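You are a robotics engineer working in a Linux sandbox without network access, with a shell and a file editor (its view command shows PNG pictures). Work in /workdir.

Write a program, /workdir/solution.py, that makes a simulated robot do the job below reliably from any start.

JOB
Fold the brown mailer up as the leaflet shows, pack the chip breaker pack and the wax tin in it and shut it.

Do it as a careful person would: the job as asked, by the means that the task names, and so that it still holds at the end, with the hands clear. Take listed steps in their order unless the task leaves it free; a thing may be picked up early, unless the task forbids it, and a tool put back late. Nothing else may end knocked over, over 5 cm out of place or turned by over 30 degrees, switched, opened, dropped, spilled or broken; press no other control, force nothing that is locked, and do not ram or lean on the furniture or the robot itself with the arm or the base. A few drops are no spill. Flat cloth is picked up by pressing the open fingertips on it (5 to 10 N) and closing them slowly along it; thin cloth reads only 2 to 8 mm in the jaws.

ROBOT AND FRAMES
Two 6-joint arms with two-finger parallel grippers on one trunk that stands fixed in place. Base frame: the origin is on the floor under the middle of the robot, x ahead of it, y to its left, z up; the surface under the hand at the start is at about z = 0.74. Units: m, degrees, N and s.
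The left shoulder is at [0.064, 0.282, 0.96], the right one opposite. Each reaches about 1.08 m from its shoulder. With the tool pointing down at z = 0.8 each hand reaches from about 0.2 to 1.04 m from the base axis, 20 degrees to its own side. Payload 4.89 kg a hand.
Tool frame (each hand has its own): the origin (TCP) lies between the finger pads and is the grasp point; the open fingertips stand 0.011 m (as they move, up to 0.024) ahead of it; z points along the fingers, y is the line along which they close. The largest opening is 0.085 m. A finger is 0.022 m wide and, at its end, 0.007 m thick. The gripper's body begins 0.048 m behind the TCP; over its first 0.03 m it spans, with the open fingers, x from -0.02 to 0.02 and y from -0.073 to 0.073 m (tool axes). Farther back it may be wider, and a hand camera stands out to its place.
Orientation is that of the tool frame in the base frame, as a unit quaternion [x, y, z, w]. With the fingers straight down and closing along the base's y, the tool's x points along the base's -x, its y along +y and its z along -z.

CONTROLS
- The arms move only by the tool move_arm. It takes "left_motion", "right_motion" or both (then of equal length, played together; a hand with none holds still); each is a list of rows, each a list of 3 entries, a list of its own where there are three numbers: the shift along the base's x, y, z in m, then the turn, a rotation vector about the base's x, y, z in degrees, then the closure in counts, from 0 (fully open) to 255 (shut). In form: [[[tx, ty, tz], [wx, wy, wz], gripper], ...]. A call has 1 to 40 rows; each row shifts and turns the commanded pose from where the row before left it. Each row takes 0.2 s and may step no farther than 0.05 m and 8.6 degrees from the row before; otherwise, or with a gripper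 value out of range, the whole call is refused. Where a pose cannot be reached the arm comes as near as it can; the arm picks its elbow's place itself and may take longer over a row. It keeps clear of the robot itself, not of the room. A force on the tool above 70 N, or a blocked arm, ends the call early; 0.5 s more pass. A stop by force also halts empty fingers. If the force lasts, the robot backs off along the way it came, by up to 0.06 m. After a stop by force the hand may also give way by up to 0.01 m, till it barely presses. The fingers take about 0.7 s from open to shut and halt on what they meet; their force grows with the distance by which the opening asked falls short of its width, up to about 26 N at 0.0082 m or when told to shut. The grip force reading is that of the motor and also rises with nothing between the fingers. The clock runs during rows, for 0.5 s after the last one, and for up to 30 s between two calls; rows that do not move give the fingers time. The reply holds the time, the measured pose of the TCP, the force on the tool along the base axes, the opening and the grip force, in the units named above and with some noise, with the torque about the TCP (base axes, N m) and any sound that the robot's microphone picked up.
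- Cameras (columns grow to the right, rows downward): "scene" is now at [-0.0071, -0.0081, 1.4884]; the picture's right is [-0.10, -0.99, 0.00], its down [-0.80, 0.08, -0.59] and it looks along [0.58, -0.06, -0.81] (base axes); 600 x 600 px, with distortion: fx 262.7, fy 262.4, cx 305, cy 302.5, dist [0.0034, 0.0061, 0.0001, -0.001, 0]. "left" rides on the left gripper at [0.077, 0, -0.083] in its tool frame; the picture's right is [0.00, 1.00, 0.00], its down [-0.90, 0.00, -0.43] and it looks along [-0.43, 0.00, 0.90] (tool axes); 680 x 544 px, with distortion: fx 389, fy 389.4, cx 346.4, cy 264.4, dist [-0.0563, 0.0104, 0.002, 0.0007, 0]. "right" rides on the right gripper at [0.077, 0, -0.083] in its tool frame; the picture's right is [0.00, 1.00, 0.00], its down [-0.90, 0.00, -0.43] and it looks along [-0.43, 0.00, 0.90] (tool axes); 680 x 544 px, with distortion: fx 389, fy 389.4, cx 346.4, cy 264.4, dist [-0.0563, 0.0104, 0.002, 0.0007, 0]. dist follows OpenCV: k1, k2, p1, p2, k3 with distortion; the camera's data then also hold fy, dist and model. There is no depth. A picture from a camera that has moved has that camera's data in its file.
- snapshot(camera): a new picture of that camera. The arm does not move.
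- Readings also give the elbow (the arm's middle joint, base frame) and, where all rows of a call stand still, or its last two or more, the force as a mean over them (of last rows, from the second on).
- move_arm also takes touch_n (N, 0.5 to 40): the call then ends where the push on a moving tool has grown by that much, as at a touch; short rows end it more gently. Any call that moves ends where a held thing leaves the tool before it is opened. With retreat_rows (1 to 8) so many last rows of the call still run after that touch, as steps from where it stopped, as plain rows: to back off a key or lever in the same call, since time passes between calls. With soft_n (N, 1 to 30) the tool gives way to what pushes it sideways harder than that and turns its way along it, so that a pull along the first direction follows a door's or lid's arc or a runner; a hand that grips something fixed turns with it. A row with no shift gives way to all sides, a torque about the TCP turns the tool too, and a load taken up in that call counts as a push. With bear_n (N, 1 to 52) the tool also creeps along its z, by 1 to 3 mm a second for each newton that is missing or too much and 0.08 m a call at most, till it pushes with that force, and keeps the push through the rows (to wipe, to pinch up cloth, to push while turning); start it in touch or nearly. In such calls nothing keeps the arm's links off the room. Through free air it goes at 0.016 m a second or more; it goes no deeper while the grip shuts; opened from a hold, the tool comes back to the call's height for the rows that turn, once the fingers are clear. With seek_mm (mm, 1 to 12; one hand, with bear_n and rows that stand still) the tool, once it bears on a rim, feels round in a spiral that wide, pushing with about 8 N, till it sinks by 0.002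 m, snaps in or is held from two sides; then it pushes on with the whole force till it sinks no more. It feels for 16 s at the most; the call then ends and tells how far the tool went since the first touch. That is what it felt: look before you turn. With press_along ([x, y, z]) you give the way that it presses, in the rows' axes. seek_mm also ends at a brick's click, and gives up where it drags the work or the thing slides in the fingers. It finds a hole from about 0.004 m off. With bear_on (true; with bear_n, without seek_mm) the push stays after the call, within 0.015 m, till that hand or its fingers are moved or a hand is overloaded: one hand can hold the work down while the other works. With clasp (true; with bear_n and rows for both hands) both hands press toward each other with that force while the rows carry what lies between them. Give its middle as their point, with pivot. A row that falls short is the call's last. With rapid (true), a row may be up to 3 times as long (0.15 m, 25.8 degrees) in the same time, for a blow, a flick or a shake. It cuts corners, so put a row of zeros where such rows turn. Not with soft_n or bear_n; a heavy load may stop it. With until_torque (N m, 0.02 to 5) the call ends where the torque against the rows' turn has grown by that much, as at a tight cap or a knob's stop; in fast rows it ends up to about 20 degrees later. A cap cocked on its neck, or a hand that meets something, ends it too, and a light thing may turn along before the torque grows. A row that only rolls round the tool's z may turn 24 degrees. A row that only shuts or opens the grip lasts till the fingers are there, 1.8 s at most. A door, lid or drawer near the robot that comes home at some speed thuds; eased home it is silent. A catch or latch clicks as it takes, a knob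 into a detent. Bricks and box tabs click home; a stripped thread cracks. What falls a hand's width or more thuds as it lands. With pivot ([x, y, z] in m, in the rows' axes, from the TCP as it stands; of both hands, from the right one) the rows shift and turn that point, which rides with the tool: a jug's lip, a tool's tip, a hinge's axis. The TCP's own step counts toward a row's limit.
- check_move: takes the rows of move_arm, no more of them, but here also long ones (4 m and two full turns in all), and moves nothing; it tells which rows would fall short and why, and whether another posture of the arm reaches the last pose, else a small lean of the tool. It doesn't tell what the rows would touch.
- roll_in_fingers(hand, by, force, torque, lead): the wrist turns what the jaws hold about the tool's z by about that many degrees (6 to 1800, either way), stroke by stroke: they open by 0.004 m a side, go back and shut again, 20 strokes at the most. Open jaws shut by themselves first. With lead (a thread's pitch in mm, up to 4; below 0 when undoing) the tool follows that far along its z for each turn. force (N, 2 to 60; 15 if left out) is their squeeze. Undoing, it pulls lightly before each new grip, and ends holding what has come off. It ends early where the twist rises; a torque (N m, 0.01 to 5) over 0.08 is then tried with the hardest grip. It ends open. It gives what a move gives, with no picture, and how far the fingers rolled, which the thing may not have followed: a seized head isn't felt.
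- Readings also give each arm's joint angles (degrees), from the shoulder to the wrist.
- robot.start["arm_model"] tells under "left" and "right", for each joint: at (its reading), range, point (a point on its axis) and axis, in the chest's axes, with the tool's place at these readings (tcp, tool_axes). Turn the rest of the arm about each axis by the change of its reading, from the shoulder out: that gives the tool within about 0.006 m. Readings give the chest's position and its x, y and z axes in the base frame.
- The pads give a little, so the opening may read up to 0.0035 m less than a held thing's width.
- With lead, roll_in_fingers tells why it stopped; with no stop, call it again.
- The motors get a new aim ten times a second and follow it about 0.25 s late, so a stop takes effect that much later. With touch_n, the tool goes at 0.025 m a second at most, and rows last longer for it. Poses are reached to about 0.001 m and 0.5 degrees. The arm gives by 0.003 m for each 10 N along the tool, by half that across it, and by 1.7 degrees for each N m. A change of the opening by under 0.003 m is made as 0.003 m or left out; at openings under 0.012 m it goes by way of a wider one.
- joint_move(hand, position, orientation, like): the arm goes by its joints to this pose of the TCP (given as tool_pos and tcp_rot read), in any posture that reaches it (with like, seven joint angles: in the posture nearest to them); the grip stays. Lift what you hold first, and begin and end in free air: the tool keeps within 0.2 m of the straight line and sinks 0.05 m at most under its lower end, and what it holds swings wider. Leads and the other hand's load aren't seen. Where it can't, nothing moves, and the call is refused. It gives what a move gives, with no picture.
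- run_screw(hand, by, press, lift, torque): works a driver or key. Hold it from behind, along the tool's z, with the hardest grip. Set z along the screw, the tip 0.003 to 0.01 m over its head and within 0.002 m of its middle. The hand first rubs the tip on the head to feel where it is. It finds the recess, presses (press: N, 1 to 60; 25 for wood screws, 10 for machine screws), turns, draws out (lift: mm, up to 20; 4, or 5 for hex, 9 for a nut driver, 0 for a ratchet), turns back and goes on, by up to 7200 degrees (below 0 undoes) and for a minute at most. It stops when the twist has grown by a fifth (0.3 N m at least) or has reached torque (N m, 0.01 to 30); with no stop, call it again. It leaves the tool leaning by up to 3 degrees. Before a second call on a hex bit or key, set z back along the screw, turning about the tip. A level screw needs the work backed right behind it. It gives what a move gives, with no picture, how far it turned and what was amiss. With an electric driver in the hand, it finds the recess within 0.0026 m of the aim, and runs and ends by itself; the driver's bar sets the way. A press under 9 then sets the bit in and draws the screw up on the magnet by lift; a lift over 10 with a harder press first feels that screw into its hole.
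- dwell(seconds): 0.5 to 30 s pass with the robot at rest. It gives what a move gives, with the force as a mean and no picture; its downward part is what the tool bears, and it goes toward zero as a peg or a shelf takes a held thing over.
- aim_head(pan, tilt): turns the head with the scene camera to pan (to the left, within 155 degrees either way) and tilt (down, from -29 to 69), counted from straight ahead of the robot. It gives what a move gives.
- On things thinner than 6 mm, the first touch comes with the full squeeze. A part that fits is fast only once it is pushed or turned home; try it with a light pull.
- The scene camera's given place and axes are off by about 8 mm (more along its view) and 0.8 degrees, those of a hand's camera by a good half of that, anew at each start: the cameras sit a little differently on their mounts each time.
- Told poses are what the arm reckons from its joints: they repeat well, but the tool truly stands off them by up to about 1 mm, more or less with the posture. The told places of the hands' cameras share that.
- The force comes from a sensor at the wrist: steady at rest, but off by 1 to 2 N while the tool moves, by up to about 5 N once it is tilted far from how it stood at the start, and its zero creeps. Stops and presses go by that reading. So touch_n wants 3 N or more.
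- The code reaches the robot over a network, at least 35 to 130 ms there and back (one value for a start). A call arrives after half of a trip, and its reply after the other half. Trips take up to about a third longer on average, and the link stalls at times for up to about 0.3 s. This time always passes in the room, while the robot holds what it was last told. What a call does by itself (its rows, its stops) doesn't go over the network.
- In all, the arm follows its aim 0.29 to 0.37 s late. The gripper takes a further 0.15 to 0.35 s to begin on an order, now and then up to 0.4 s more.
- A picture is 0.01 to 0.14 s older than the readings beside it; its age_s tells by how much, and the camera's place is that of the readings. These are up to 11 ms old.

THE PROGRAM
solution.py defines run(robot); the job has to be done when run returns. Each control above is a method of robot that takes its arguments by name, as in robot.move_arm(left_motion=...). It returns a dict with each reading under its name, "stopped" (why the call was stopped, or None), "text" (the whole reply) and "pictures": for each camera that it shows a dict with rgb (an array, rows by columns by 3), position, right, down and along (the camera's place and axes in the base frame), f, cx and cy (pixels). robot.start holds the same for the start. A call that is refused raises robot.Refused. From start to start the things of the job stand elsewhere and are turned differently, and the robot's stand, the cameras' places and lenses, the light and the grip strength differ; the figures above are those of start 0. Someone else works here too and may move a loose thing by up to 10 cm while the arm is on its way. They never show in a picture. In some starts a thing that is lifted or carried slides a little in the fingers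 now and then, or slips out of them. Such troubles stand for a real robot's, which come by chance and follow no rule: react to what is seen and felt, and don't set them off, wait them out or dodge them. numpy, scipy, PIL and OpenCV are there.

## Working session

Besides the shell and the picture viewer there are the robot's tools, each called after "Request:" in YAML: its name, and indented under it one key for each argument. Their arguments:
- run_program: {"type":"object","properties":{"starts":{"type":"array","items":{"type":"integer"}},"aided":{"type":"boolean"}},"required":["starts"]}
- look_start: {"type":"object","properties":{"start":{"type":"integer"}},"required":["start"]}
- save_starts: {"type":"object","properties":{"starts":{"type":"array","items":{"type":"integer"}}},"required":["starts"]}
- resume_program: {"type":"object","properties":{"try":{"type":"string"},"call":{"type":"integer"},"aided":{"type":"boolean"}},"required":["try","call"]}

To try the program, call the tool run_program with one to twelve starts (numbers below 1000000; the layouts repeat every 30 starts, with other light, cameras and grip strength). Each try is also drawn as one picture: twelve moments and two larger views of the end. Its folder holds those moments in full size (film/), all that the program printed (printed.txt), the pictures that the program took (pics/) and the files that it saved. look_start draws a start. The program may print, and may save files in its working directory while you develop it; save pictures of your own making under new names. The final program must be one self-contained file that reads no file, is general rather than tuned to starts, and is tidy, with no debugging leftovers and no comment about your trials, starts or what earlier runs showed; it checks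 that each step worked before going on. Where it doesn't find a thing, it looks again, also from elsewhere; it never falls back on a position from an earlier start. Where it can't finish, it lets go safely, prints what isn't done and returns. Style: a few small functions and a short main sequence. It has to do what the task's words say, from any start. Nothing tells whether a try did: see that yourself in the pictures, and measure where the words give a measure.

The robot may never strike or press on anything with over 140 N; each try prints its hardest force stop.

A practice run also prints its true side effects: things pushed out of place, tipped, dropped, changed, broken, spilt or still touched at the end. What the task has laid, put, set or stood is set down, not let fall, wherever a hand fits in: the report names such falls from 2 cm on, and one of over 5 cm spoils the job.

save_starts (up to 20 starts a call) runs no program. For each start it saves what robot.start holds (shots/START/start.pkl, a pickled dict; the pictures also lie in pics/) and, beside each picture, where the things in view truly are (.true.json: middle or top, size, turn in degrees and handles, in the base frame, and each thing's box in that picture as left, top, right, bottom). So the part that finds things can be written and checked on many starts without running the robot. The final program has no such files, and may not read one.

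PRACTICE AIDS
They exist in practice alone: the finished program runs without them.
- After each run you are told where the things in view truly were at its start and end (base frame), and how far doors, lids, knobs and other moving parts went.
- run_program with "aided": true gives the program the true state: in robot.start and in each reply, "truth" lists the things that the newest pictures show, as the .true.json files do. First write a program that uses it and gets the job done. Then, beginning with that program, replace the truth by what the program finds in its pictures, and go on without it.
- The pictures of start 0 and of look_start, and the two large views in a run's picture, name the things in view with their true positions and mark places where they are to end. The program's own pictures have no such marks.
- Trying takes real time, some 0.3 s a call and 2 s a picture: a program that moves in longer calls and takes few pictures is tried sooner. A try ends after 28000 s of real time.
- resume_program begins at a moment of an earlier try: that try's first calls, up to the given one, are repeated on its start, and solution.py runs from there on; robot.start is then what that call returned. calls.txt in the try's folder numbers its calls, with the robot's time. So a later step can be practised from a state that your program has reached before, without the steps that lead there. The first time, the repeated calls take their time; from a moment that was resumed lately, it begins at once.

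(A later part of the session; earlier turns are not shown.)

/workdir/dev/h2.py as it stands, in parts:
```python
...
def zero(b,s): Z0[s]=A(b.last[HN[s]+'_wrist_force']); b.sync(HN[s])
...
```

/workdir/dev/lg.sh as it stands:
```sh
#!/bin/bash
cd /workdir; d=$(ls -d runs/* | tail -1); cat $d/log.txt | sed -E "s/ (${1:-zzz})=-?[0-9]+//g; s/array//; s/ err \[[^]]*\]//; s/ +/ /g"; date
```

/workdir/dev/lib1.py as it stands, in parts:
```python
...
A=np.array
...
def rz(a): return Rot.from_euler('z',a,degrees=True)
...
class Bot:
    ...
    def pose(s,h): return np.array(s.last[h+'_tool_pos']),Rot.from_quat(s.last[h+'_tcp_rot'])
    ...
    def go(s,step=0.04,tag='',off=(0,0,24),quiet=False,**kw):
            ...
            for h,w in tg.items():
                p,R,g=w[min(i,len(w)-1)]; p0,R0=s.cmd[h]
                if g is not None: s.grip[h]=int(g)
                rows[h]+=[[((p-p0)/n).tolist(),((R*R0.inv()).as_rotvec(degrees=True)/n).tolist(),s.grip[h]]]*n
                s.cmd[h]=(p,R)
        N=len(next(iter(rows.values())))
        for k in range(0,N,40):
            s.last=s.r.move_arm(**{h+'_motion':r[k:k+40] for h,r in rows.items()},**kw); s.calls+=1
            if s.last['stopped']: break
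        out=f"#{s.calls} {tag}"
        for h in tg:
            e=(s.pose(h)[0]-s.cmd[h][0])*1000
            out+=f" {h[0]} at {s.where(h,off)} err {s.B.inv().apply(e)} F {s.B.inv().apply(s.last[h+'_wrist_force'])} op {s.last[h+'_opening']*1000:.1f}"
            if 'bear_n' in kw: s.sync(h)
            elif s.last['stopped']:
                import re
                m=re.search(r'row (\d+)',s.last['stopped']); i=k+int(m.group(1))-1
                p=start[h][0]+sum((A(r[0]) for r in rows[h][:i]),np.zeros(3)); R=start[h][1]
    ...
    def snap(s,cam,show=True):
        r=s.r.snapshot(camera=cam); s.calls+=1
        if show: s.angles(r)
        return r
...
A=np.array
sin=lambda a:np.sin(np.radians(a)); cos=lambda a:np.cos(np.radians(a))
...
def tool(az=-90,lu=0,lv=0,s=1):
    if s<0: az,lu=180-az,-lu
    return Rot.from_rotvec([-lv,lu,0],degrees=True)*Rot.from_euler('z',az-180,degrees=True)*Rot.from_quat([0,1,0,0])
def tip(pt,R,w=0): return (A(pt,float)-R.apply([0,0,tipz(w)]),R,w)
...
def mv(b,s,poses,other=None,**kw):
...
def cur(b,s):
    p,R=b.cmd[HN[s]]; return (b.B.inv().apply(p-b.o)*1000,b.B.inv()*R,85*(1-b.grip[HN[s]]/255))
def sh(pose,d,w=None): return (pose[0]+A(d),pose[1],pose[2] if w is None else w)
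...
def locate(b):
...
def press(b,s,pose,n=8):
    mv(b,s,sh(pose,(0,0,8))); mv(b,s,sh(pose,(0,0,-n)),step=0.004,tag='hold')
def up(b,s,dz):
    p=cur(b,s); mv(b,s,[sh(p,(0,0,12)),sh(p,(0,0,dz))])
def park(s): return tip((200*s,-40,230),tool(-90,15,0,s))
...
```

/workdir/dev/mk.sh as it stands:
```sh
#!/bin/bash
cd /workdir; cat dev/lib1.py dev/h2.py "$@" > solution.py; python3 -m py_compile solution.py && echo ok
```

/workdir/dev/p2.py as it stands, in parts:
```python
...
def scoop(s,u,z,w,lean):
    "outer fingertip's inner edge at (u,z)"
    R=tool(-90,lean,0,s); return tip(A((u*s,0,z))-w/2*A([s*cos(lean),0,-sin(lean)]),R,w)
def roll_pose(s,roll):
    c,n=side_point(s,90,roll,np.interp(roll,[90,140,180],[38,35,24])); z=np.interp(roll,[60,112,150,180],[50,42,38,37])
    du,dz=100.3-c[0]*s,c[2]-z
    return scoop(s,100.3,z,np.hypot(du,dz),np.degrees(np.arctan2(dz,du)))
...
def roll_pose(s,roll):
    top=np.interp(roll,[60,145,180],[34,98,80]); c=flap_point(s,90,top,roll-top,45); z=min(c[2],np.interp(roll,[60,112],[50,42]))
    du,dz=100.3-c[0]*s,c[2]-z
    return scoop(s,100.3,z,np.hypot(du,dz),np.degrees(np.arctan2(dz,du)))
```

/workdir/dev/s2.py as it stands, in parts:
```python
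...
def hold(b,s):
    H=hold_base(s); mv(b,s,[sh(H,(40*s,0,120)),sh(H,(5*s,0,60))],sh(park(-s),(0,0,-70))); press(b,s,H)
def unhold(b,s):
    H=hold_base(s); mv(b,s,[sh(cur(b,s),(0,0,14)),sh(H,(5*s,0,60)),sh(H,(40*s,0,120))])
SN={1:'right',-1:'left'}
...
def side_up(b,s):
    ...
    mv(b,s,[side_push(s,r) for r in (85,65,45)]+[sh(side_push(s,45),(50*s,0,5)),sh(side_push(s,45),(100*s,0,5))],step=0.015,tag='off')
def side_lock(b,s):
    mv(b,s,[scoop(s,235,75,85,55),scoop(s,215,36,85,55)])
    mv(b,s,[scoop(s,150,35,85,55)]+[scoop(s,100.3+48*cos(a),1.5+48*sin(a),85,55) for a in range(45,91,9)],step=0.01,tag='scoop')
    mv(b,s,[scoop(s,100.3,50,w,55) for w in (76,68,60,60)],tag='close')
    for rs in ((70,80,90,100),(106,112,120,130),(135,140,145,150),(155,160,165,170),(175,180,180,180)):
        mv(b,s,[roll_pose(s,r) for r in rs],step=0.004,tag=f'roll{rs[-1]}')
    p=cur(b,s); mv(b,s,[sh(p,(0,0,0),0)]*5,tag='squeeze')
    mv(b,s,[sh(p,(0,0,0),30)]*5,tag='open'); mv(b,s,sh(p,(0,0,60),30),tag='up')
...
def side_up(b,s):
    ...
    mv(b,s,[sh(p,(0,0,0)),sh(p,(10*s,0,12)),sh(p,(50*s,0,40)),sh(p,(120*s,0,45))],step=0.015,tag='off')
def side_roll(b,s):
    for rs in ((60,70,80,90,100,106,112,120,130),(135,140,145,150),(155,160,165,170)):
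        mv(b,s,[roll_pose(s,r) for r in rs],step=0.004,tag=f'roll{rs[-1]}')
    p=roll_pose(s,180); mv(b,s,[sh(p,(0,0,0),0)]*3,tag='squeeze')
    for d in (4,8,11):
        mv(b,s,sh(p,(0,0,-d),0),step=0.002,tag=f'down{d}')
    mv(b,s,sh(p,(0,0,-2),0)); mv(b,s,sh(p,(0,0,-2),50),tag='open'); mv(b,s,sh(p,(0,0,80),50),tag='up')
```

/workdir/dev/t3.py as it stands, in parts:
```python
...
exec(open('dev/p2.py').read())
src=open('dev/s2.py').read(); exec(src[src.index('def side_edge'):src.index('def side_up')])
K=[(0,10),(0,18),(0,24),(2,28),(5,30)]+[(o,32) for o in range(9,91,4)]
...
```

Request:
resume_program:
  try: "runs/030_start1"
  call: 119
  aided: true

```text
start 1: the program ran to its end; ended at 366 s after 21 calls; force stops 0; side effects: none; picture: runs/032_start1/film.png
truly, at the start (base frame, m): brown mailer middle [0.402, -0.019, 0.741], turned -88.0 degrees; chip breaker pack middle [0.592, 0.2, 0.748], turned -13.0 degrees; brown mailer inside top [0.406, -0.019, 0.743], turned -88.0 degrees; wax tin middle [0.635, -0.208, 0.748], turned 15.0 degrees; brown mailer left lid wing middle [0.564, 0.096, 0.741], turned to 0.0 degrees (shut 90.0, open 0.0); brown mailer left back ear middle [0.48, 0.103, 0.741], turned to 0.0 degrees (shut 90.0, open 0.0); brown mailer left wall top middle [0.396, 0.142, 0.741], turned to 0.0 degrees (shut 90.0, open 0.0); brown mailer left inner wall middle [0.395, 0.174, 0.741], turned to 0.0 degrees (shut 90.0, open 0.0); brown mailer left outer wall middle [0.397, 0.109, 0.741], turned to -0.0 degrees (shut 90.0, open 0.0); brown mailer lid middle [0.567, -0.013, 0.741], turned to -0.0 degrees (shut 90.0, open 0.0); brown mailer back wall middle [0.486, -0.016, 0.741], turned to -0.0 degrees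 (shut 90.0, open 0.0); mailer leaflet middle [0.806, -0.058, 0.873], turned -89.0 degrees; brown mailer tuck flap middle [0.645, -0.01, 0.741], turned to -0.0 degrees (shut 90.0, open 0.0); brown mailer right lid wing middle [0.572, -0.121, 0.741], turned to 0.0 degrees (shut 90.0, open 0.0); ball of twine middle [0.855, -0.36, 0.775], turned -90.0 degrees; brown mailer left front ear middle [0.315, 0.097, 0.741], turned to -0.0 degrees (shut 90.0, open 0.0)
truly, at the end (base frame, m): brown mailer middle [0.41, -0.021, 0.741], turned -86.0 degrees; chip breaker pack middle [0.592, 0.2, 0.748], turned -13.0 degrees; brown mailer inside top [0.414, -0.021, 0.743], turned -86.0 degrees; brown mailer left wall top middle [0.404, 0.074, 0.8], turned to 91.7 degrees (shut 90.0, open 0.0); brown mailer left lid wing middle [0.463, 0.091, 0.853], turned to 0.2 degrees (shut 90.0, open 0.0); brown mailer right lid wing middle [0.477, -0.126, 0.853], turned to -0.6 degrees (shut 90.0, open 0.0); brown mailer left inner wall middle [0.404, 0.07, 0.771], turned to 87.7 degrees (shut 90.0, open 0.0); brown mailer left outer wall middle [0.404, 0.077, 0.771], turned to 89.5 degrees (shut 90.0, open 0.0); brown mailer left front ear middle [0.374, 0.072, 0.77], turned to 89.5 degrees (shut 90.0, open 0.0); brown mailer lid middle [0.47, -0.018, 0.853], turned to -1.5 degrees (shut 90.0, open 0.0); brown mailer tuck flap middle [0.475, -0.017, 0.931], turned to 1.2 degrees (shut 90.0, open 0.0); brown mailer right front ear middle [0.385, -0.118, 0.77], turned to 88.9 degrees (shut 90.0, open 0.0); brown mailer right back ear middle [0.447, -0.116, 0.771], turned to 86.2 degrees (shut 90.0, open 0.0); brown mailer front wall middle [0.356, -0.025, 0.771], turned to 89.8 degrees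 (shut 90.0, open 0.0); brown mailer back wall middle [0.465, -0.018, 0.771], turned to 87.5 degrees (shut 90.0, open 0.0); brown mailer right outer wall middle [0.418, -0.149, 0.742], turned to 0.3 degrees (shut 90.0, open 0.0)
truly, parts that move: brown mailer left lid wing turns from 90 (shut) to 0 (open) degrees: 0 at the start, 0 to 0.2 on the way, 0.2 at the end; brown mailer left back ear turns from 90 (shut) to 0 (open) degrees: 0 at the start, 0 to 93.4 on the way, 89.4 at the end; brown mailer left wall top turns from 90 (shut) to 0 (open) degrees: 0 at the start, 0 to 98.5 on the way, 91.7 at the end; brown mailer left inner wall turns from 90 (shut) to 0 (open) degrees: 0 at the start, 0 to 112.8 on the way, 87.7 at the end; brown mailer left outer wall turns from 90 (shut) to 0 (open) degrees: -0 at the start, -0 to 90.6 on the way, 89.5 at the end; brown mailer lid turns from 90 (shut) to 0 (open) degrees: -0 at the start, -2.4 to -0 on the way, -1.5 at the end; brown mailer back wall turns from 90 (shut) to 0 (open) degrees: -0 at the start, -0 to 87.7 on the way, 87.5 at the end; brown mailer tuck flap turns from 90 (shut) to 0 (open) degrees: -0 at the start, -0 to 1.2 on the way, 1.2 at the end
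```

```bash
cd /workdir; dev/lg.sh 'R[a-z]+|lid|L(bac|fro)ear'
```

```text
frame [408.8 -20.4] -87.3 5
#120 tilt l at [-92. 0. 22.2] F [0.1 0.7 0.9] op 29.5 
 bacwal=86 frowal=89 Linnwal=65 Loutwal=90 Lwaltop=95 [(([-1.4, 0.3, 2. ]), -87.0, 0)]
#121 l-10 l at [-93.1 0.4 24.1] F [-4.4 0.4 5.9] op 21.6 
 bacwal=86 frowal=89 Linnwal=95 Loutwal=91 Lwaltop=74 [(([0.6, 0.2, 2. ]), -87.0, 0)]
21.2 [-0.89, 0.07, 0.03] None
#122 l-7 l at [-92.3 0.5 23.6] F [3.1 0.6 2.8] op 12.7 
 bacwal=86 frowal=89 Linnwal=111 Loutwal=90 Lwaltop=69 [(([4.7, 1. , 1. ]), -87.0, 0)]
18.4 [-0.49, 0.25, 0.0] None
#123 l-4 l at [-93.3 0. 23.4] F [2.5 0.4 2.8] op 11.2 
 bacwal=86 frowal=90 Linnwal=112 Loutwal=90 Lwaltop=68 [(([2.6, 0.1, 1. ]), -87.0, 0)]
15.6 [-0.31, -0.02, 0.03] None
#124 l-2 l at [-94. 0.1 23.2] F [ 2.8 -1. 3.2] op 9.6 
 bacwal=86 frowal=90 Linnwal=112 Loutwal=90 Lwaltop=68 [(([1.6, 0.1, 1. ]), -87.0, 0)]
21.8 [-0.31, -0.11, -0.01] None
#125 l0 l at [-94.8 0.1 23.2] F [2.8 0.4 5.4] op 9.2 
 bacwal=86 frowal=90 Linnwal=113 Loutwal=90 Lwaltop=67 [(([0.6, 0.2, 1. ]), -87.0, 0)]
21.1 [0.13, 0.36, -0.02] None
#126 down4 l at [-95.1 0. 23.1] F [-0.8 -2.6 16.3] op 9.2 
 bacwal=86 frowal=90 Linnwal=113 Loutwal=90 Lwaltop=67 [(([0.6, 0.2, 1. ]), -87.0, 0)]
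None
#127 down8 l at [-95. 0.1 22.9] F [-1.8 -3.7 24.5] op 9.2 
 bacwal=86 frowal=90 Linnwal=111 Loutwal=90 Lwaltop=69 [(([0.6, 0.2, 1. ]), -87.0, 0)]
None
#128 down12 l at [-94.7 0.1 21.8] F [-2.2 -5.6 32.4] op 9.6 ['heard: click, click']
 bacwal=86 frowal=90 Linnwal=100 Loutwal=90 Lwaltop=80 [(([0.6, 0.2, 1. ]), -87.0, 0)]
None
#129 down15 l at [-94.6 0.7 19.2] F [-3. -5.2 33.1] op 9.6 
 bacwal=86 frowal=90 Linnwal=99 Loutwal=90 Lwaltop=81 [(([0.6, 0.2, 1. ]), -87.0, 0)]
None
time: 352.4
left_tool_pos: [0.4049, 0.074, 0.7832]
left_tcp_rot: [-0.024, 1.0, 0.003, 0.003]
left_wrist_force: [-5.3, 2.8, 33.1]
left_ft_torque: [0.26, 0.04, -0.01]
left_opening: 0.0096
left_gripper_force: 22.2
left_joint angles: [29.3, 21.8, 0.0, 125.4, 147.3, 90.4, 32.1]
left_elbow: [0.1938, 0.3369, 1.3548]
right_tool_pos: [0.4131, -0.1148, 0.8146]
right_tcp_rot: [0.72, -0.693, -0.024, -0.028]
right_wrist_force: [-0.1, -1.3, 1.2]
right_ft_torque: [0.13, -0.1, -0.03]
right_opening: 0.0248
right_gripper_force: 0.1
right_joint angles: [22.0, 14.5, 0.0, 129.9, 146.2, 86.1, -70.1]
right_elbow: [0.1562, -0.374, 1.3711]
left joints allow a turn about the tool's z of: [200.0, -140.0]
chest position: [-0.0004, -0.0002, 0.96]
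chest axes: [[1.0, 0.0, 0.0006], [0.0, 1.0, 0.0], [-0.0006, 0.0, 1.0]]
head pan, tilt: [-0.4, 55.2] ['stopped', 'text', 'time', 'left_tool_pos', 'left_tcp_rot', 'left_wrist_force', 'left_ft_torque', 'left_opening', 'left_gripper_force', 'left_joint angles', 'left_elbow', 'right_tool_pos', 'right_tcp_rot', 'right_wrist_force', 'right_ft_torque', 'right_opening', 'right_gripper_force', 'right_joint angles', 'right_elbow', "left joints allow a turn about the tool's z of", 'chest position', 'chest axes', 'head pan, tilt', 'truth', 'pictures']
#131 open l at [-95.1 -0.5 20.6] F [ 0.3 -0.1 0.1] op 40.4 
 bacwal=86 frowal=90 Linnwal=99 Loutwal=90 Lwaltop=81 [(([0.6, 0.2, 1. ]), -87.0, 0)]
#132 up l at [-95.1 0.3 77.2] F [ 0.5 -0.2 0. ] op 40.4 
 frowal=90 Linnwal=99 Loutwal=90 Lwaltop=81 [(([0.6, 0.2, 1. ]), -87.0, 0)]
#134 top62 l at [-94.9 -0.4 62.6] F [ 0.5 -0.6 2. ] op 0.0 
 frowal=90 Linnwal=99 Loutwal=90 Lwaltop=81 [(([0.6, 0.2, 1. ]), -87.0, 0)]
#135 top58 l at [-94.4 -0.4 62.2] F [ 0.4 -2.2 10.6] op 0.0 
 frowal=90 Linnwal=99 Loutwal=90 Lwaltop=81 [(([0.6, 0.2, 1. ]), -87.0, 0)]
#136 top54 l at [-93.9 -0.1 61.4] F [ 0.3 -4.1 20.1] op 0.0 
 frowal=90 Linnwal=94 Loutwal=90 Lwaltop=87 [(([0.6, 0.2, 1. ]), -87.0, 0)]
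#137 top50 l at [-93.7 -0.1 60.9] F [-1.3 -6.6 29.3] op 0.0 
 frowal=90 Linnwal=88 Loutwal=90 Lwaltop=93 [(([0.6, 0.2, 1. ]), -87.0, 0)]
 frowal=90 Linnwal=88 Loutwal=90 Lwaltop=92 [(([0.6, 0.2, 1. ]), -87.0, 0)]
 bacwal=88 frowal=90 Linnwal=88 Loutwal=90 Lwaltop=92 tucfla=1 [(([0.7, 1.2, 1. ]), -86.0, 0)]
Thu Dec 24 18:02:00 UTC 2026
```

```bash
cd /workdir
python3 - <<'E'
import re
s=open('dev/s2.py').read()
# keep only the last definition of each function
parts=re.split(r'(?m)^(?=def |class |SN=)',s); seen={}
for p in parts:
    m=re.match(r'(def|class) (\w+)',p); seen[m.group(2) if m else p[:3]]=p
for k in ('side_lock','side_roll'): seen.pop(k)
open('dev/s2.py','w').write(''.join(seen.values()))
s=open('dev/lib1.py').read()
s=s.replace("""            if s.last['stopped']: break
""","""            while s.last['stopped'] and 'held thing left' in s.last['stopped'] and not kw:
                import re
                i=k+int(re.search(r'row (\\d+)',s.last['stopped']).group(1)); print('   (held thing left, row',i,')')
                for h in rows:
                    p=start[h][0]+sum((A(r[0]) for r in rows[h][:i]),np.zeros(3)); R=start[h][1]
                    for r in rows[h][:i]: R=Rot.from_rotvec(r[1],degrees=True)*R
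                    p0,R0=s.pose(h); start[h]=(p0,R0)
                    rows[h]=[[(p-p0).tolist(),((R*R0.inv()).as_rotvec(degrees=True)*.99).tolist(),rows[h][i-1][2]]]+rows[h][i:]
                k=0; s.last=s.r.move_arm(**{h+'_motion':r[:40] for h,r in rows.items()}); s.calls+=1
            if s.last['stopped']: break
""")
open('dev/lib1.py','w').write(s)
E
cat >> dev/s2.py <<'E'
def pinch(s,u,z,lean,w): return tip((u*s,0,z),tool(-90,lean,0,s),w)
def side_lock(b,s):
    mv(b,s,[scoop(s,235,75,85,55),scoop(s,215,36,85,55)])
    mv(b,s,[scoop(s,150,35,85,55)]+[scoop(s,100.3+48*cos(a),1.5+48*sin(a),85,55) for a in range(45,91,9)]+[scoop(s,100.3,50,w,55) for w in (76,68,60,60)],step=0.01,tag='scoop')
    mv(b,s,[roll_pose(s,r) for r in (60,70,80,90,100,110,120,130,140,150)]+[pinch(s,91,22,-10,33),pinch(s,92,22,-10,28)],step=0.004,tag='roll')
    mv(b,s,[pinch(s,u,22.5,l,0) for u,l in ((93,-10),(93,-10),(93,-10),(93,-10),(93.5,-8),(93.5,-7),(94,-5),(94,-4),(94.5,-2),(95,0))],tag='squeeze')
    p=cur(b,s); mv(b,s,[sh(p,(0,0,-14))],step=0.002,tag='down'); mv(b,s,sh(p,(0,0,-3)))
    mv(b,s,sh(p,(0,0,-3),36)); mv(b,s,[sh(p,(0,0,55),36)]+[pinch(s,95,75,0,0)]*2); zero(b,s)
    mv(b,s,[pinch(s,95,64,0,0),pinch(s,95,51,0,0)],step=0.004,tag='top'); up(b,s,70)
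def thing(b,name):
    for t in b.last['truth']:
        if t['name']==name:
            return b.B.inv().apply(A(t['centre'])-b.o)*1000,t['yaw']-b.B.as_euler('zyx',degrees=True)[0]
def hold_top(s): return tip((95*s,-5,62),tool(-90,30,0,s))
def put_pack(b):
    b.last=b.snap('scene',False); c,yaw=thing(b,'chip breaker pack'); locate(b); c,yaw=thing(b,'chip breaker pack')
    yaw=(yaw+90)%180-90; R0=tool(0,0,0,-1); R=rz(yaw)*R0; print('pack',c,yaw)
    H=sh(hold_top(1),(0,0,3))
    mv(b,-1,[tip((c[0],c[1],150),R,78),tip((c[0],c[1],40),R,78)],[sh(H,(10,0,60)),sh(H,(0,0,20))]); press(b,1,H,25)
    g=tip((c[0],c[1],8),R,55); mv(b,-1,sh(g,(0,0,0),78),step=0.015); mv(b,-1,sh(g,(0,0,0),0),tag='grip')
    at=lambda u,v,z:sh(tip((u,v,z),R0,55),(0,0,0),0)
    mv(b,-1,[sh(g,(0,0,85),0),at(-190,-30,93),at(0,-30,93),at(0,-20,80),at(0,-2,75)],step=0.03,tag='over')
    for z in (50,30,22,18,15,12): mv(b,-1,at(0,-2,z),step=0.01,tag=f'z{z}'); print(thing(b,'chip breaker pack'))
    mv(b,-1,sh(at(0,-2,15),(0,0,0),0)); mv(b,-1,sh(at(0,-2,15),(0,0,0),62),tag='open'); print(thing(b,'chip breaker pack'))
    mv(b,-1,[sh(at(0,-2,75),(0,0,0),62),sh(at(0,-35,100),(0,0,0),62),park(-1)],step=0.02,tag='out'); up(b,1,80)
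def put_tin(b):
    b.last=b.snap('scene',False); locate(b); c,_=thing(b,'wax tin'); q,_=thing(b,'chip breaker pack'); print('tin',c,'pack',q)
    R=tool(-90); g=tip((c[0],c[1],5),R,54)
    mv(b,1,[sh(g,(0,0,140),80),sh(g,(0,0,30),80)]); mv(b,1,sh(g,(0,0,0),80),step=0.015); mv(b,1,sh(g,(0,0,0),0),tag='grip')
    at=lambda u,v,z,w=0:sh(tip((u,v,z),R,54),(0,0,0),w)
    mv(b,1,[sh(g,(0,0,85),0),at(200,-20,90),at(0,-20,90),at(q[0],q[1]-2,60),at(q[0],q[1]-2,30)],step=0.03,tag='over')
    mv(b,1,at(q[0],q[1]-2,20),touch_n=4,tag='down'); p=cur(b,1); mv(b,1,sh(p,(0,0,0),70),tag='open')
    mv(b,1,[sh(p,(0,-10,70),70),sh(p,(0,-30,120),70),park(1)])
E
cat > dev/r.py <<'E'
@guarded
def run(b):
    b.calls=140; locate(b)
    hold(b,-1); side_up(b,1); print('== lock',b.calls); locate(b); side_lock(b,1); unhold(b,-1)
    mv(b,1,park(1),park(-1)); print('== pack',b.calls); put_pack(b); mv(b,1,park(1)); print('== tin',b.calls); put_tin(b); b.snap('scene')
E
dev/mk.sh dev/p2.py dev/s2.py dev/r.py; tail -3 runs/032_start1/calls.txt; grep -n "^def " dev/s2.py | tr '\n' ' '
```

```text
ok
138 363.6 s move_arm
139 363.7 s snapshot
140 365.9 s move_arm
2:def ang(b,name): 5:def need(b,name,lo): 8:def seat(b,s,pt,n,R,N): 15:def pry(b,s,pt,n,m,R,rad,N,over,sp,top): 25:def front_wall(b): 35:def back_crease(b): 41:def back_wall(b): 53:def back_over(b): 62:def hold(b,s): 64:def unhold(b,s): 67:def ears(b,s): 75:def side_edge(s,outer,top,inner,r=41): 80:def side_up(b,s): 96:def guarded(f): 102:def ear_top(wall,r=36): 105:def square_pose(s,wall): 108:def square(b,s): 114:def crown(s,outer,top): 116:def flap_point(s,outer,top,inner,r): 119:def pinch(s,u,z,lean,w): return tip((u*s,0,z),tool(-90,lean,0,s),w) 120:def side_lock(b,s): 128:def thing(b,name): 132:def hold_top(s): return tip((95*s,-5,62),tool(-90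,30,0,s)) 133:def put_pack(b): 144:def put_tin(b): 
```

Request:
resume_program:
  try: "runs/032_start1"
  call: 140
  aided: true

```text
start 1: the program ran to its end; ended at 505 s after 67 calls; force stops 0; side effects: none; picture: runs/033_start1/film.png
truly, at the start (base frame, m): brown mailer middle [0.402, -0.019, 0.741], turned -88.0 degrees; chip breaker pack middle [0.592, 0.2, 0.748], turned -13.0 degrees; brown mailer inside top [0.406, -0.019, 0.743], turned -88.0 degrees; wax tin middle [0.635, -0.208, 0.748], turned 15.0 degrees; brown mailer left lid wing middle [0.564, 0.096, 0.741], turned to 0.0 degrees (shut 90.0, open 0.0); brown mailer left back ear middle [0.48, 0.103, 0.741], turned to 0.0 degrees (shut 90.0, open 0.0); brown mailer left wall top middle [0.396, 0.142, 0.741], turned to 0.0 degrees (shut 90.0, open 0.0); brown mailer left inner wall middle [0.395, 0.174, 0.741], turned to 0.0 degrees (shut 90.0, open 0.0); brown mailer left outer wall middle [0.397, 0.109, 0.741], turned to -0.0 degrees (shut 90.0, open 0.0); brown mailer lid middle [0.567, -0.013, 0.741], turned to -0.0 degrees (shut 90.0, open 0.0); brown mailer back wall middle [0.486, -0.016, 0.741], turned to -0.0 degrees (shut 90.0, open 0.0); mailer leaflet middle [0.806, -0.058, 0.873], turned -89.0 degrees; brown mailer tuck flap middle [0.645, -0.01, 0.741], turned to -0.0 degrees (shut 90.0, open 0.0); brown mailer right lid wing middle [0.572, -0.121, 0.741], turned to 0.0 degrees (shut 90.0, open 0.0); ball of twine middle [0.855, -0.36, 0.775], turned -90.0 degrees; brown mailer left front ear middle [0.315, 0.097, 0.741], turned to -0.0 degrees (shut 90.0, open 0.0)
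truly, at the end (base frame, m): brown mailer middle [0.455, -0.137, 0.811], turned -2.0 degrees; chip breaker pack middle [0.41, -0.015, 0.748], turned -86.0 degrees; brown mailer inside top [0.455, -0.135, 0.807], turned -2.0 degrees; wax tin middle [0.407, -0.017, 0.768], turned 15.0 degrees; brown mailer right front ear middle [0.551, -0.112, 0.841], turned to 89.5 degrees (shut 90.0, open 0.0); brown mailer right outer wall middle [0.554, -0.111, 0.811], turned to 89.5 degrees (shut 90.0, open 0.0); brown mailer right inner wall middle [0.547, -0.111, 0.811], turned to 85.6 degrees (shut 90.0, open 0.0); brown mailer front wall middle [0.456, -0.107, 0.865], turned to 89.8 degrees (shut 90.0, open 0.0); brown mailer right back ear middle [0.551, -0.113, 0.781], turned to 89.5 degrees (shut 90.0, open 0.0); brown mailer tuck flap middle [0.463, 0.053, 0.758], turned to 1.0 degrees (shut 90.0, open 0.0); brown mailer left lid wing middle [0.354, -0.02, 0.769], turned to 33.3 degrees (shut 90.0, open 0.0); brown mailer left wall top middle [0.362, -0.074, 0.811], turned to 90.8 degrees (shut 90.0, open 0.0); brown mailer left front ear middle [0.361, -0.104, 0.842], turned to 89.5 degrees (shut 90.0, open 0.0); brown mailer back wall middle [0.456, -0.107, 0.757], turned to 90.4 degrees (shut 90.0, open 0.0); brown mailer lid middle [0.459, -0.025, 0.757], turned to -0.4 degrees (shut 90.0, open 0.0); walnut brace middle [0.348, 0.407, 0.75], turned 2.0 degrees
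truly, parts that move: brown mailer left lid wing turns from 90 (shut) to 0 (open) degrees: 0 at the start, 0 to 33.5 on the way, 33.3 at the end; brown mailer left back ear turns from 90 (shut) to 0 (open) degrees: 0 at the start, 0 to 93.4 on the way, 89.5 at the end; brown mailer left wall top turns from 90 (shut) to 0 (open) degrees: 0 at the start, 0 to 98.5 on the way, 90.8 at the end; brown mailer left inner wall turns from 90 (shut) to 0 (open) degrees: 0 at the start, 0 to 112.8 on the way, 88.5 at the end; brown mailer left outer wall turns from 90 (shut) to 0 (open) degrees: -0 at the start, -0 to 90.6 on the way, 89.5 at the end; brown mailer lid turns from 90 (shut) to 0 (open) degrees: -0 at the start, -2.4 to 0.9 on the way, -0.4 at the end; brown mailer back wall turns from 90 (shut) to 0 (open) degrees: -0 at the start, -0 to 90.9 on the way, 90.4 at the end; brown mailer tuck flap turns from 90 (shut) to 0 (open) degrees: -0 at the start, -0 to 1.4 on the way, 1 at the end
```

```bash
cd /workdir; dev/lg.sh 'L[a-z]+|R(bac|fro)ear'
```

```text
frame [410.1 -21.3] -86.3 4
 lean hold 2 20.3 [-2.5 -5. 28.5] [-13.4 -7.6 6.3]
frame [410. -21.4] -86.4 5
 lean table 1 5.5 [ 0.8 -0.6 3.8] [238.7 -1.6 -0.2]
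 lean seat 1 10.2 [ 9.7 -0.7 1.9] [232.3 -2. -0.1]
#150 pry r at [203.4 -1.3 50.1] F [ 4.7 -0.5 2.9] op 0.0 
 bacwal=88 frowal=90 lid=-2 Rinnwal=49 Rlidwin=-1 Rwaltop=13 [(([-0.4, 0. , 1. ]), -86.0, 0)]
 radial 5.4
#152 back r at [241.5 -1.5 2.9] F [ 0.7 -0.4 -0.2] op 0.0 
 bacwal=88 frowal=90 lid=-1 Rinnwal=25 Routwal=0 Rwaltop=1 [(([-0.4, 0. , 1. ]), -87.0, 0)]
#154 lift r at [195.6 0.4 48.5] F [ 1.1 1.2 -1.1] op 0.0 
 bacwal=88 frowal=90 lid=-1 Rinnwal=38 Routwal=14 Rwaltop=7 [(([-0.4, 0. , 1. ]), -87.0, 0)]
#155 lift r at [163.8 0.4 79.3] F [ 1.8 0.3 -0.9] op 0.0 
 bacwal=88 frowal=90 lid=-1 Rinnwal=42 Rlidwin=-1 Routwal=36 Rwaltop=9 [(([-0.4, 0. , 1. ]), -87.0, 0)]
#156 lift r at [93.9 0.5 94.6] F [1.5 0.6 1. ] op 0.0 
 bacwal=88 frowal=90 Rinnwal=45 Rlidwin=-1 Routwal=77 Rwaltop=10 [(([-0.4, 0. , 1. ]), -87.0, 0)]
#157 down r at [170.7 -0. 39.2] F [ 0.5 0.4 -0.6] op 0.0 
 bacwal=88 frowal=90 Rinnwal=26 Rlidwin=-1 Routwal=36 Rwaltop=1 [(([-0.4, 0. , 1. ]), -87.0, 0)]
#158 up r at [105.8 0.3 74.2] F [ 1.2 0.1 -0.6] op 0.0 
 bacwal=88 frowal=90 Rinnwal=26 Rlidwin=-1 Routwal=90 Rwaltop=2 [(([0.7, 1. , 1. ]), -87.0, 0)]
#159 crown20 r at [102.6 0.3 74.2] F [2.9 0.2 2. ] op 0.0 
 bacwal=88 frowal=90 Rinnwal=32 Rlidwin=-1 Routwal=90 Rwaltop=7 [(([0.7, 1. , 1. ]), -87.0, 0)]
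#160 crown40 r at [99.1 0.3 72.5] F [ 5.6 -0.1 3.2] op 0.0 
 bacwal=88 frowal=90 Rinnwal=45 Rlidwin=-1 Routwal=90 Rwaltop=15 [(([0.7, 1. , 1. ]), -87.0, 0)]
#161 crown62 r at [95.2 0.2 68.4] F [2.1 0.8 5.4] op 0.0 
 bacwal=88 frowal=90 Rinnwal=47 Rlidwin=-1 Routwal=90 Rwaltop=35 [(([-0.3, 1. , 1. ]), -87.0, 0)]
#162 flat4 r at [94.2 0.3 66.3] F [ 0.2 -3. 9.2] op 0.0 
 bacwal=88 frowal=90 Rinnwal=45 Rlidwin=-1 Routwal=90 Rwaltop=45 [(([0.7, 1. , 1. ]), -87.0, 0)]
#163 flat8 r at [94.2 0.3 62.6] F [ 0.8 -3.2 11.5] op 0.0 
 bacwal=88 frowal=90 Rinnwal=27 Rlidwin=-1 Routwal=88 Rwaltop=80 [(([0.7, 1. , 1. ]), -87.0, 0)]
#164 flat12 r at [94.6 0.1 61.5] F [ 1.1 -1.7 16.4] op 0.0 
 bacwal=88 frowal=90 Rinnwal=26 Rlidwin=-1 Routwal=87 Rwaltop=93 [(([0.7, 1. , 1. ]), -87.0, 0)]
#165 flat15 r at [94.1 0.4 61.1] F [ 1.2 -4.2 25.5] op 0.0 
 bacwal=88 frowal=90 Rinnwal=25 Rlidwin=-1 Routwal=88 Rwaltop=96 [(([0.7, 1. , 1. ]), -87.0, 0)]
#167 off r at [215.3 0.6 112. ] F [-0.2 -0.6 -0.5] op 0.0 
 bacwal=88 frowal=90 lid=-1 Rinnwal=25 Rlidwin=-1 Rwaltop=56 [(([0.7, 1. , 1. ]), -86.0, 0)]
== lock 167
frame [411.1 -21.5] -86.3 4
#169 scoop r at [79.4 -0.1 73.4] F [ 0.6 1.6 -0.9] op 60.4 
 bacwal=88 frowal=90 Rinnwal=25 Rlidwin=-1 Routwal=88 Rwaltop=56 [(([ 0.5, -0.1, 1. ]), -86.0, 0)]
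#170 roll r at [91.2 -0.3 23.4] F [-2.9 -1.8 -0.3] op 29.5 
 bacwal=88 frowal=90 Rinnwal=61 Rlidwin=-1 Routwal=90 Rwaltop=98 [(([ 0.5, -0.1, 1. ]), -86.0, 0)]
#171 squeeze r at [95.1 -0.1 25.4] F [ 0.3 -3.5 5. ] op 9.2 
 bacwal=88 frowal=90 Rinnwal=115 Rlidwin=-1 Routwal=90 Rwaltop=65 [(([ 0.5, -0.1, 1. ]), -86.0, 0)]
#172 down r at [94.9 0.9 19. ] F [ 2.2 -4.7 26.1] op 9.6 ['heard: click, click']
 bacwal=89 frowal=90 Rinnwal=99 Rlidwin=-1 Routwal=90 Rwaltop=81 [(([ 0.5, -0.1, 1. ]), -86.0, 0)]
#176 top r at [93.4 0.2 60.8] F [ 0.1 -5.7 28.7] op 0.0 
 bacwal=89 frowal=90 Rinnwal=87 Rlidwin=-1 Routwal=90 Rwaltop=93 [(([ 0.5, -0.1, 1. ]), -86.0, 0)]
== pack 179
frame [411. -21.3] -86.4 3
pack [-209.6 194.5 8. ] 73.4088431122297
 lean hold 2 18.6 [ 1.3 -5.1 23.9] [95.5 -4. 61.6]
#186 grip l at [-210. 194.6 4.9] F [ 0.4 -0.3 0.8] op 55.2 
 bacwal=89 frowal=90 lid=-1 Rinnwal=87 Rlidwin=-1 Routwal=90 Rwaltop=92 tucfla=1 [(([-1.3, 0.1, 2. ]), -86.0, 0)]
#187 over l at [ 0.9 -1.3 70.9] F [ 0.8 -0.5 -0.9] op 55.2 
 bacwal=91 frowal=90 lid=1 Rinnwal=86 Rwaltop=94 tucfla=1 [(([139.1, 3.3, 1. ]), -27.0, 0)]
#188 z50 l at [ 1.7 -0.8 50.3] F [2.5 0.1 7.7] op 54.8 
 bacwal=91 frowal=90 lid=1 Rinnwal=86 Rwaltop=94 tucfla=1 [(([139.1, 3.3, 1. ]), -27.0, 0)]
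(([-5.4, -0.7, 51. ]), np.float64(0.4088431122296896))
#189 z30 l at [ 1.8 -0.9 29.6] F [ 3. -1.1 5.9] op 54.8 
 bacwal=91 frowal=90 Rinnwal=86 Rwaltop=94 tucfla=1 [(([140.1, 3.2, 1. ]), -26.0, 0)]
(([-6.4, -1.6, 34. ]), np.float64(0.4088431122296896))
#190 z22 l at [ 1.6 -1.5 21.1] F [2.3 0.3 5.5] op 54.8 
 bacwal=91 frowal=90 lid=-0 Rinnwal=86 Rwaltop=94 tucfla=1 [(([142.1, 3.1, 2. ]), -26.0, 0)]
(([-6.4, -1.6, 27. ]), np.float64(0.4088431122296896))
#191 z18 l at [ 1.5 -1.5 17.1] F [ 2. -0.7 5.3] op 54.8 
 bacwal=91 frowal=90 lid=-0 Rinnwal=86 Rwaltop=94 tucfla=1 [(([142.1, 3.1, 2. ]), -25.0, 0)]
(([-6.4, -1.6, 23. ]), np.float64(0.4088431122296896))
#192 z15 l at [ 1.5 -0.9 14.1] F [ 3. -0.3 5.4] op 54.8 
 bacwal=91 frowal=90 lid=-0 Rinnwal=86 Rwaltop=94 tucfla=1 [(([142.1, 3.1, 2. ]), -25.0, 0)]
(([-6.4, -1.6, 20. ]), np.float64(0.4088431122296896))
#193 z12 l at [ 1.3 -1.5 10.8] F [2.4 0.6 5.4] op 54.8 
 bacwal=91 frowal=90 lid=-0 Rinnwal=86 Rwaltop=94 tucfla=1 [(([142.1, 3.1, 2. ]), -25.0, 0)]
(([-7.4, -1.5, 18. ]), np.float64(0.4088431122296896))
#195 open l at [ 1.3 -1.4 11.6] F [ 0.5 -0.4 0.7] op 62.4 
 bacwal=91 frowal=90 lid=-0 Rinnwal=86 Rwaltop=94 tucfla=1 [(([142.1, 3.1, 2. ]), -25.0, 0)]
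(([-6.4, -1.6, 8. ]), np.float64(0.4088431122296896))
#196 out l at [-199.3 -40.1 230. ] F [ 0.6 -1.3 0.1] op 0.0 
 bacwal=90 frowal=90 lid=-0 Rinnwal=86 Rwaltop=94 tucfla=1 [(([142.1, 3.1, 2. ]), -25.0, 0)]
== tin 198
frame [ 423. -163.] -25.2 3
tin [211.1 49.4 8. ] pack [-75.6 128. 8. ]
#202 grip r at [210.9 49.8 1. ] F [-0.4 -1. -0.4] op 53.2 
 bacwal=90 frowal=90 lid=-1 Rinnwal=86 Rlidwin=-1 Routwal=90 Rwaltop=94 tucfla=1 [(([ 0., -0., 1.]), -25.0, 0)]
#203 over r at [-76.3 125.5 25.7] F [-0.3 -1. -0.3] op 53.2 
 bacwal=90 frowal=90 lid=-1 Rlidwin=1 Rwaltop=94 tucfla=1 [(([21.6, 38.8, 69. ]), -2.0, 89)]
#204 down r at [-76.4 125.3 20.2] F [-0.4 -0.5 0.5] op 53.2 t=0.60 stopped in row 1 (right hand): the force on the tool changed 
 bacwal=90 frowal=90 Rlidwin=1 Rwaltop=94 tucfla=1 [(([17.9, 37.1, 71. ]), -2.0, 90)]
#205 open r at [-76.4 125.2 20.1] F [-0.4 -0.6 -0.3] op 70.8 
 bacwal=90 frowal=90 Rlidwin=1 Rwaltop=94 tucfla=1 [(([17.9, 37.1, 71. ]), -2.0, 90)]
 bacwal=90 frowal=90 Rinnwal=86 Routwal=90 Rwaltop=94 tucfla=1 [(([17.9, 37.1, 71. ]), -2.0, 90)]
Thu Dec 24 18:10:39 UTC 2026
```

```bash
cd /workdir
python3 - <<'E'
s=open('dev/s2.py').read()
s=s.replace("[sh(g,(0,0,85),0),at(-190,-30,93),at(0,-30,93),at(0,-20,80),at(0,-2,75)],step=0.03,tag='over')","[sh(g,(0,0,40),0),sh(g,(min(0,-250-c[0]),0,70),0),at(-250,-35,85),at(0,-35,85),at(0,-20,80)],step=0.03,tag='over'); mv(b,-1,at(0,-2,75),step=0.01,tag='back')")
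s=s.replace("[sh(g,(0,0,85),0),at(200,-20,90),at(0,-20,90),","[sh(g,(0,0,40),0),at(max(230,c[0]),c[1],80),at(230,-25,85),at(0,-25,85),")
open('dev/s2.py','w').write(s)
E
cat > dev/r.py <<'E'
@guarded
def run(b):
    b.calls=179; locate(b)
    put_pack(b); mv(b,1,park(1)); print('== tin',b.calls); put_tin(b); b.snap('scene'); print(thing(b,'wax tin'),thing(b,'chip breaker pack'))
E
dev/mk.sh dev/p2.py dev/s2.py dev/r.py
```

```text
ok
```

Request:
resume_program:
  try: "runs/033_start1"
  call: 179
  aided: true

```text
start 1: the program ran to its end; ended at 507 s after 29 calls; force stops 0; side effects: none; picture: runs/034_start1/film.png
truly, at the start (base frame, m): brown mailer middle [0.402, -0.019, 0.741], turned -88.0 degrees; chip breaker pack middle [0.592, 0.2, 0.748], turned -13.0 degrees; brown mailer inside top [0.406, -0.019, 0.743], turned -88.0 degrees; wax tin middle [0.635, -0.208, 0.748], turned 15.0 degrees; brown mailer left lid wing middle [0.564, 0.096, 0.741], turned to 0.0 degrees (shut 90.0, open 0.0); brown mailer left back ear middle [0.48, 0.103, 0.741], turned to 0.0 degrees (shut 90.0, open 0.0); brown mailer left wall top middle [0.396, 0.142, 0.741], turned to 0.0 degrees (shut 90.0, open 0.0); brown mailer left inner wall middle [0.395, 0.174, 0.741], turned to 0.0 degrees (shut 90.0, open 0.0); brown mailer left outer wall middle [0.397, 0.109, 0.741], turned to -0.0 degrees (shut 90.0, open 0.0); brown mailer lid middle [0.567, -0.013, 0.741], turned to -0.0 degrees (shut 90.0, open 0.0); brown mailer back wall middle [0.486, -0.016, 0.741], turned to -0.0 degrees (shut 90.0, open 0.0); mailer leaflet middle [0.806, -0.058, 0.873], turned -89.0 degrees; brown mailer tuck flap middle [0.645, -0.01, 0.741], turned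 to -0.0 degrees (shut 90.0, open 0.0); brown mailer right lid wing middle [0.572, -0.121, 0.741], turned to 0.0 degrees (shut 90.0, open 0.0); ball of twine middle [0.855, -0.36, 0.775], turned -90.0 degrees; brown mailer left front ear middle [0.315, 0.097, 0.741], turned to -0.0 degrees (shut 90.0, open 0.0)
truly, at the end (base frame, m): brown mailer middle [0.412, -0.02, 0.741], turned -87.0 degrees; chip breaker pack middle [0.408, -0.021, 0.751], turned -87.0 degrees; brown mailer inside top [0.416, -0.02, 0.743], turned -87.0 degrees; wax tin middle [0.406, -0.021, 0.767], turned 15.0 degrees; brown mailer right lid wing middle [0.474, -0.126, 0.853], turned to -0.6 degrees (shut 90.0, open 0.0); brown mailer left lid wing middle [0.463, 0.091, 0.853], turned to 0.1 degrees (shut 90.0, open 0.0); brown mailer left wall top middle [0.408, 0.075, 0.8], turned to 91.5 degrees (shut 90.0, open 0.0); brown mailer right wall top middle [0.417, -0.115, 0.8], turned to 92.1 degrees (shut 90.0, open 0.0); brown mailer tuck flap middle [0.471, -0.017, 0.931], turned to 1.0 degrees (shut 90.0, open 0.0); brown mailer left front ear middle [0.377, 0.074, 0.77], turned to 89.5 degrees (shut 90.0, open 0.0); brown mailer left outer wall middle [0.407, 0.079, 0.771], turned to 89.5 degrees (shut 90.0, open 0.0); brown mailer right front ear middle [0.387, -0.116, 0.77], turned to 89.5 degrees (shut 90.0, open 0.0); brown mailer right outer wall middle [0.417, -0.118, 0.771], turned to 89.5 degrees (shut 90.0, open 0.0); brown mailer left inner wall middle [0.408, 0.071, 0.771], turned to 87.8 degrees (shut 90.0, open 0.0); brown mailer right inner wall middle [0.417, -0.111, 0.771], turned to 87.2 degrees (shut 90.0, open 0.0); brown mailer left back ear middle [0.438, 0.077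, 0.77], turned to 89.5 degrees (shut 90.0, open 0.0)
truly, parts that move: brown mailer left lid wing turns from 90 (shut) to 0 (open) degrees: 0 at the start, 0 to 0.2 on the way, 0.1 at the end; brown mailer left back ear turns from 90 (shut) to 0 (open) degrees: 0 at the start, 0 to 89.5 on the way, 89.5 at the end; brown mailer left wall top turns from 90 (shut) to 0 (open) degrees: 0 at the start, 0 to 91.7 on the way, 91.5 at the end; brown mailer left inner wall turns from 90 (shut) to 0 (open) degrees: 0 at the start, 0 to 87.8 on the way, 87.8 at the end; brown mailer left outer wall turns from 90 (shut) to 0 (open) degrees: -0 at the start, -0 to 89.5 on the way, 89.5 at the end; brown mailer lid turns from 90 (shut) to 0 (open) degrees: -0 at the start, -6.2 to -0 on the way, -1.3 at the end; brown mailer back wall turns from 90 (shut) to 0 (open) degrees: -0 at the start, -0 to 89.4 on the way, 89.4 at the end; brown mailer tuck flap turns from 90 (shut) to 0 (open) degrees: -0 at the start, -0 to 1.2 on the way, 1 at the end
```

```bash
cd /workdir; dev/lg.sh '[LR][a-z]+'
```

```text
frame [411. -21.3] -86.4 3
frame [411. -21.3] -86.4 3
pack [-209.6 194.5 8. ] 73.4088431122297
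 lean hold 2 19.1 [ 0.9 -4.2 24.2] [95.4 -4.1 61.7]
#186 grip l at [-209.7 194. 4.5] F [ 0.4 -1.8 5.4] op 55.2 
 bacwal=89 frowal=90 lid=-1 tucfla=1 [(([-1.3, 0.1, 2. ]), -86.0, 1)]
#187 over l at [ -0.2 -20.4 75.7] F [0.5 0.3 0.1] op 55.2 
 bacwal=89 frowal=90 lid=-1 [(([-1.3, 0.1, 3. ]), -86.0, 1)]
#188 back l at [-0.7 -2.5 71.3] F [ 0.6 -1.2 -0.1] op 55.2 
 bacwal=89 frowal=90 lid=-5 [(([-1.3, 0.1, 2. ]), -86.0, 0)]
#189 z50 l at [-1.2 -2.9 46.2] F [ 0.4 -1. 0.1] op 55.2 
 bacwal=88 frowal=90 lid=-5 [(([-1.3, 0.1, 2. ]), -86.0, 0)]
(([-0.5, -3. , 50. ]), np.float64(0.4088431122296896))
#190 z30 l at [-0.3 -2.6 26.2] F [ 0.5 -1.4 0.6] op 55.2 
 bacwal=88 frowal=90 lid=-6 [(([-1.3, 0.1, 2. ]), -86.0, 0)]
(([ 0.5, -3. , 30. ]), np.float64(0.4088431122296896))
#191 z22 l at [-0.6 -3.4 18. ] F [ 1. -1.7 0.4] op 55.2 
 bacwal=88 frowal=90 lid=-6 [(([-1.3, 1.1, 2. ]), -86.0, 0)]
(([ 0.5, -3. , 22. ]), np.float64(0.4088431122296896))
#192 z18 l at [-0.5 -2.1 14.2] F [ 0.6 -2. 0.6] op 55.2 
 bacwal=87 frowal=90 [(([-1.3, 1.1, 2. ]), -87.0, 0)]
(([ 0.5, -2. , 18. ]), np.float64(0.4088431122296896))
#193 z15 l at [-0.5 -3. 11.7] F [-0.1 -1.6 1.5] op 55.2 
 bacwal=88 frowal=90 [(([-1.3, 1.1, 2. ]), -87.0, 0)]
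(([ 0.5, -3. , 15. ]), np.float64(0.4088431122296896))
#194 z12 l at [-0.2 -2.9 11.3] F [-0.3 -3.4 7.1] op 55.2 
 bacwal=87 frowal=90 [(([-1.3, 1.1, 1. ]), -87.0, 0)]
(([ 0.5, -3. , 15. ]), np.float64(-0.5911568877703104))
#196 open l at [-0. -3.5 10.1] F [ 1. -4. 0.2] op 61.6 
 bacwal=86 frowal=90 [(([-1.2, 2.1, 2. ]), -87.0, 0)]
(([ 0.5, -2. , 11. ]), np.float64(-0.5911568877703104))
#197 out l at [-200.4 -41. 229.2] F [ 0.5 -0.9 0.2] op 0.0 
 bacwal=89 frowal=90 lid=-1 tucfla=1 [(([-1.2, 2.1, 1. ]), -87.0, 0)]
== tin 199
frame [412. -20.] -87.1 3
tin [199.2 213.1 8. ] pack [ 0.8 -4. 11. ]
#203 grip r at [199.8 213.2 0.5] F [ 0.7 -0.5 -0.6] op 53.2 
 tucfla=1 [(([0., 0., 1.]), -87.0, 0)]
#204 over r at [ 0.8 -5.7 24.8] F [ 0.8 -0.6 -0.7] op 53.2 
 bacwal=89 frowal=90 lid=-1 [(([0., 0., 1.]), -87.0, 0)]
#205 down r at [ 0.8 -5.9 19.4] F [ 0.2 -0.4 0.5] op 53.2 t=0.68 stopped in row 1 (right hand): the force on the tool changed 
 bacwal=89 frowal=90 lid=-1 [(([0., 0., 1.]), -87.0, 0)]
#206 open r at [ 0.8 -5.9 19.4] F [ 0.5 -0.6 0.1] op 70.8 
 bacwal=89 frowal=90 lid=-1 [(([0., 0., 1.]), -87.0, 0)]
 tucfla=1 [(([0., 0., 1.]), -87.0, 0)]
(([ 0.7, -6. , 27. ]), np.float64(102.06296057118601)) (array([ 0.8, -4. , 11. ]), np.float64(0.06296057118601084))
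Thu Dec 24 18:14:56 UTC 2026
```

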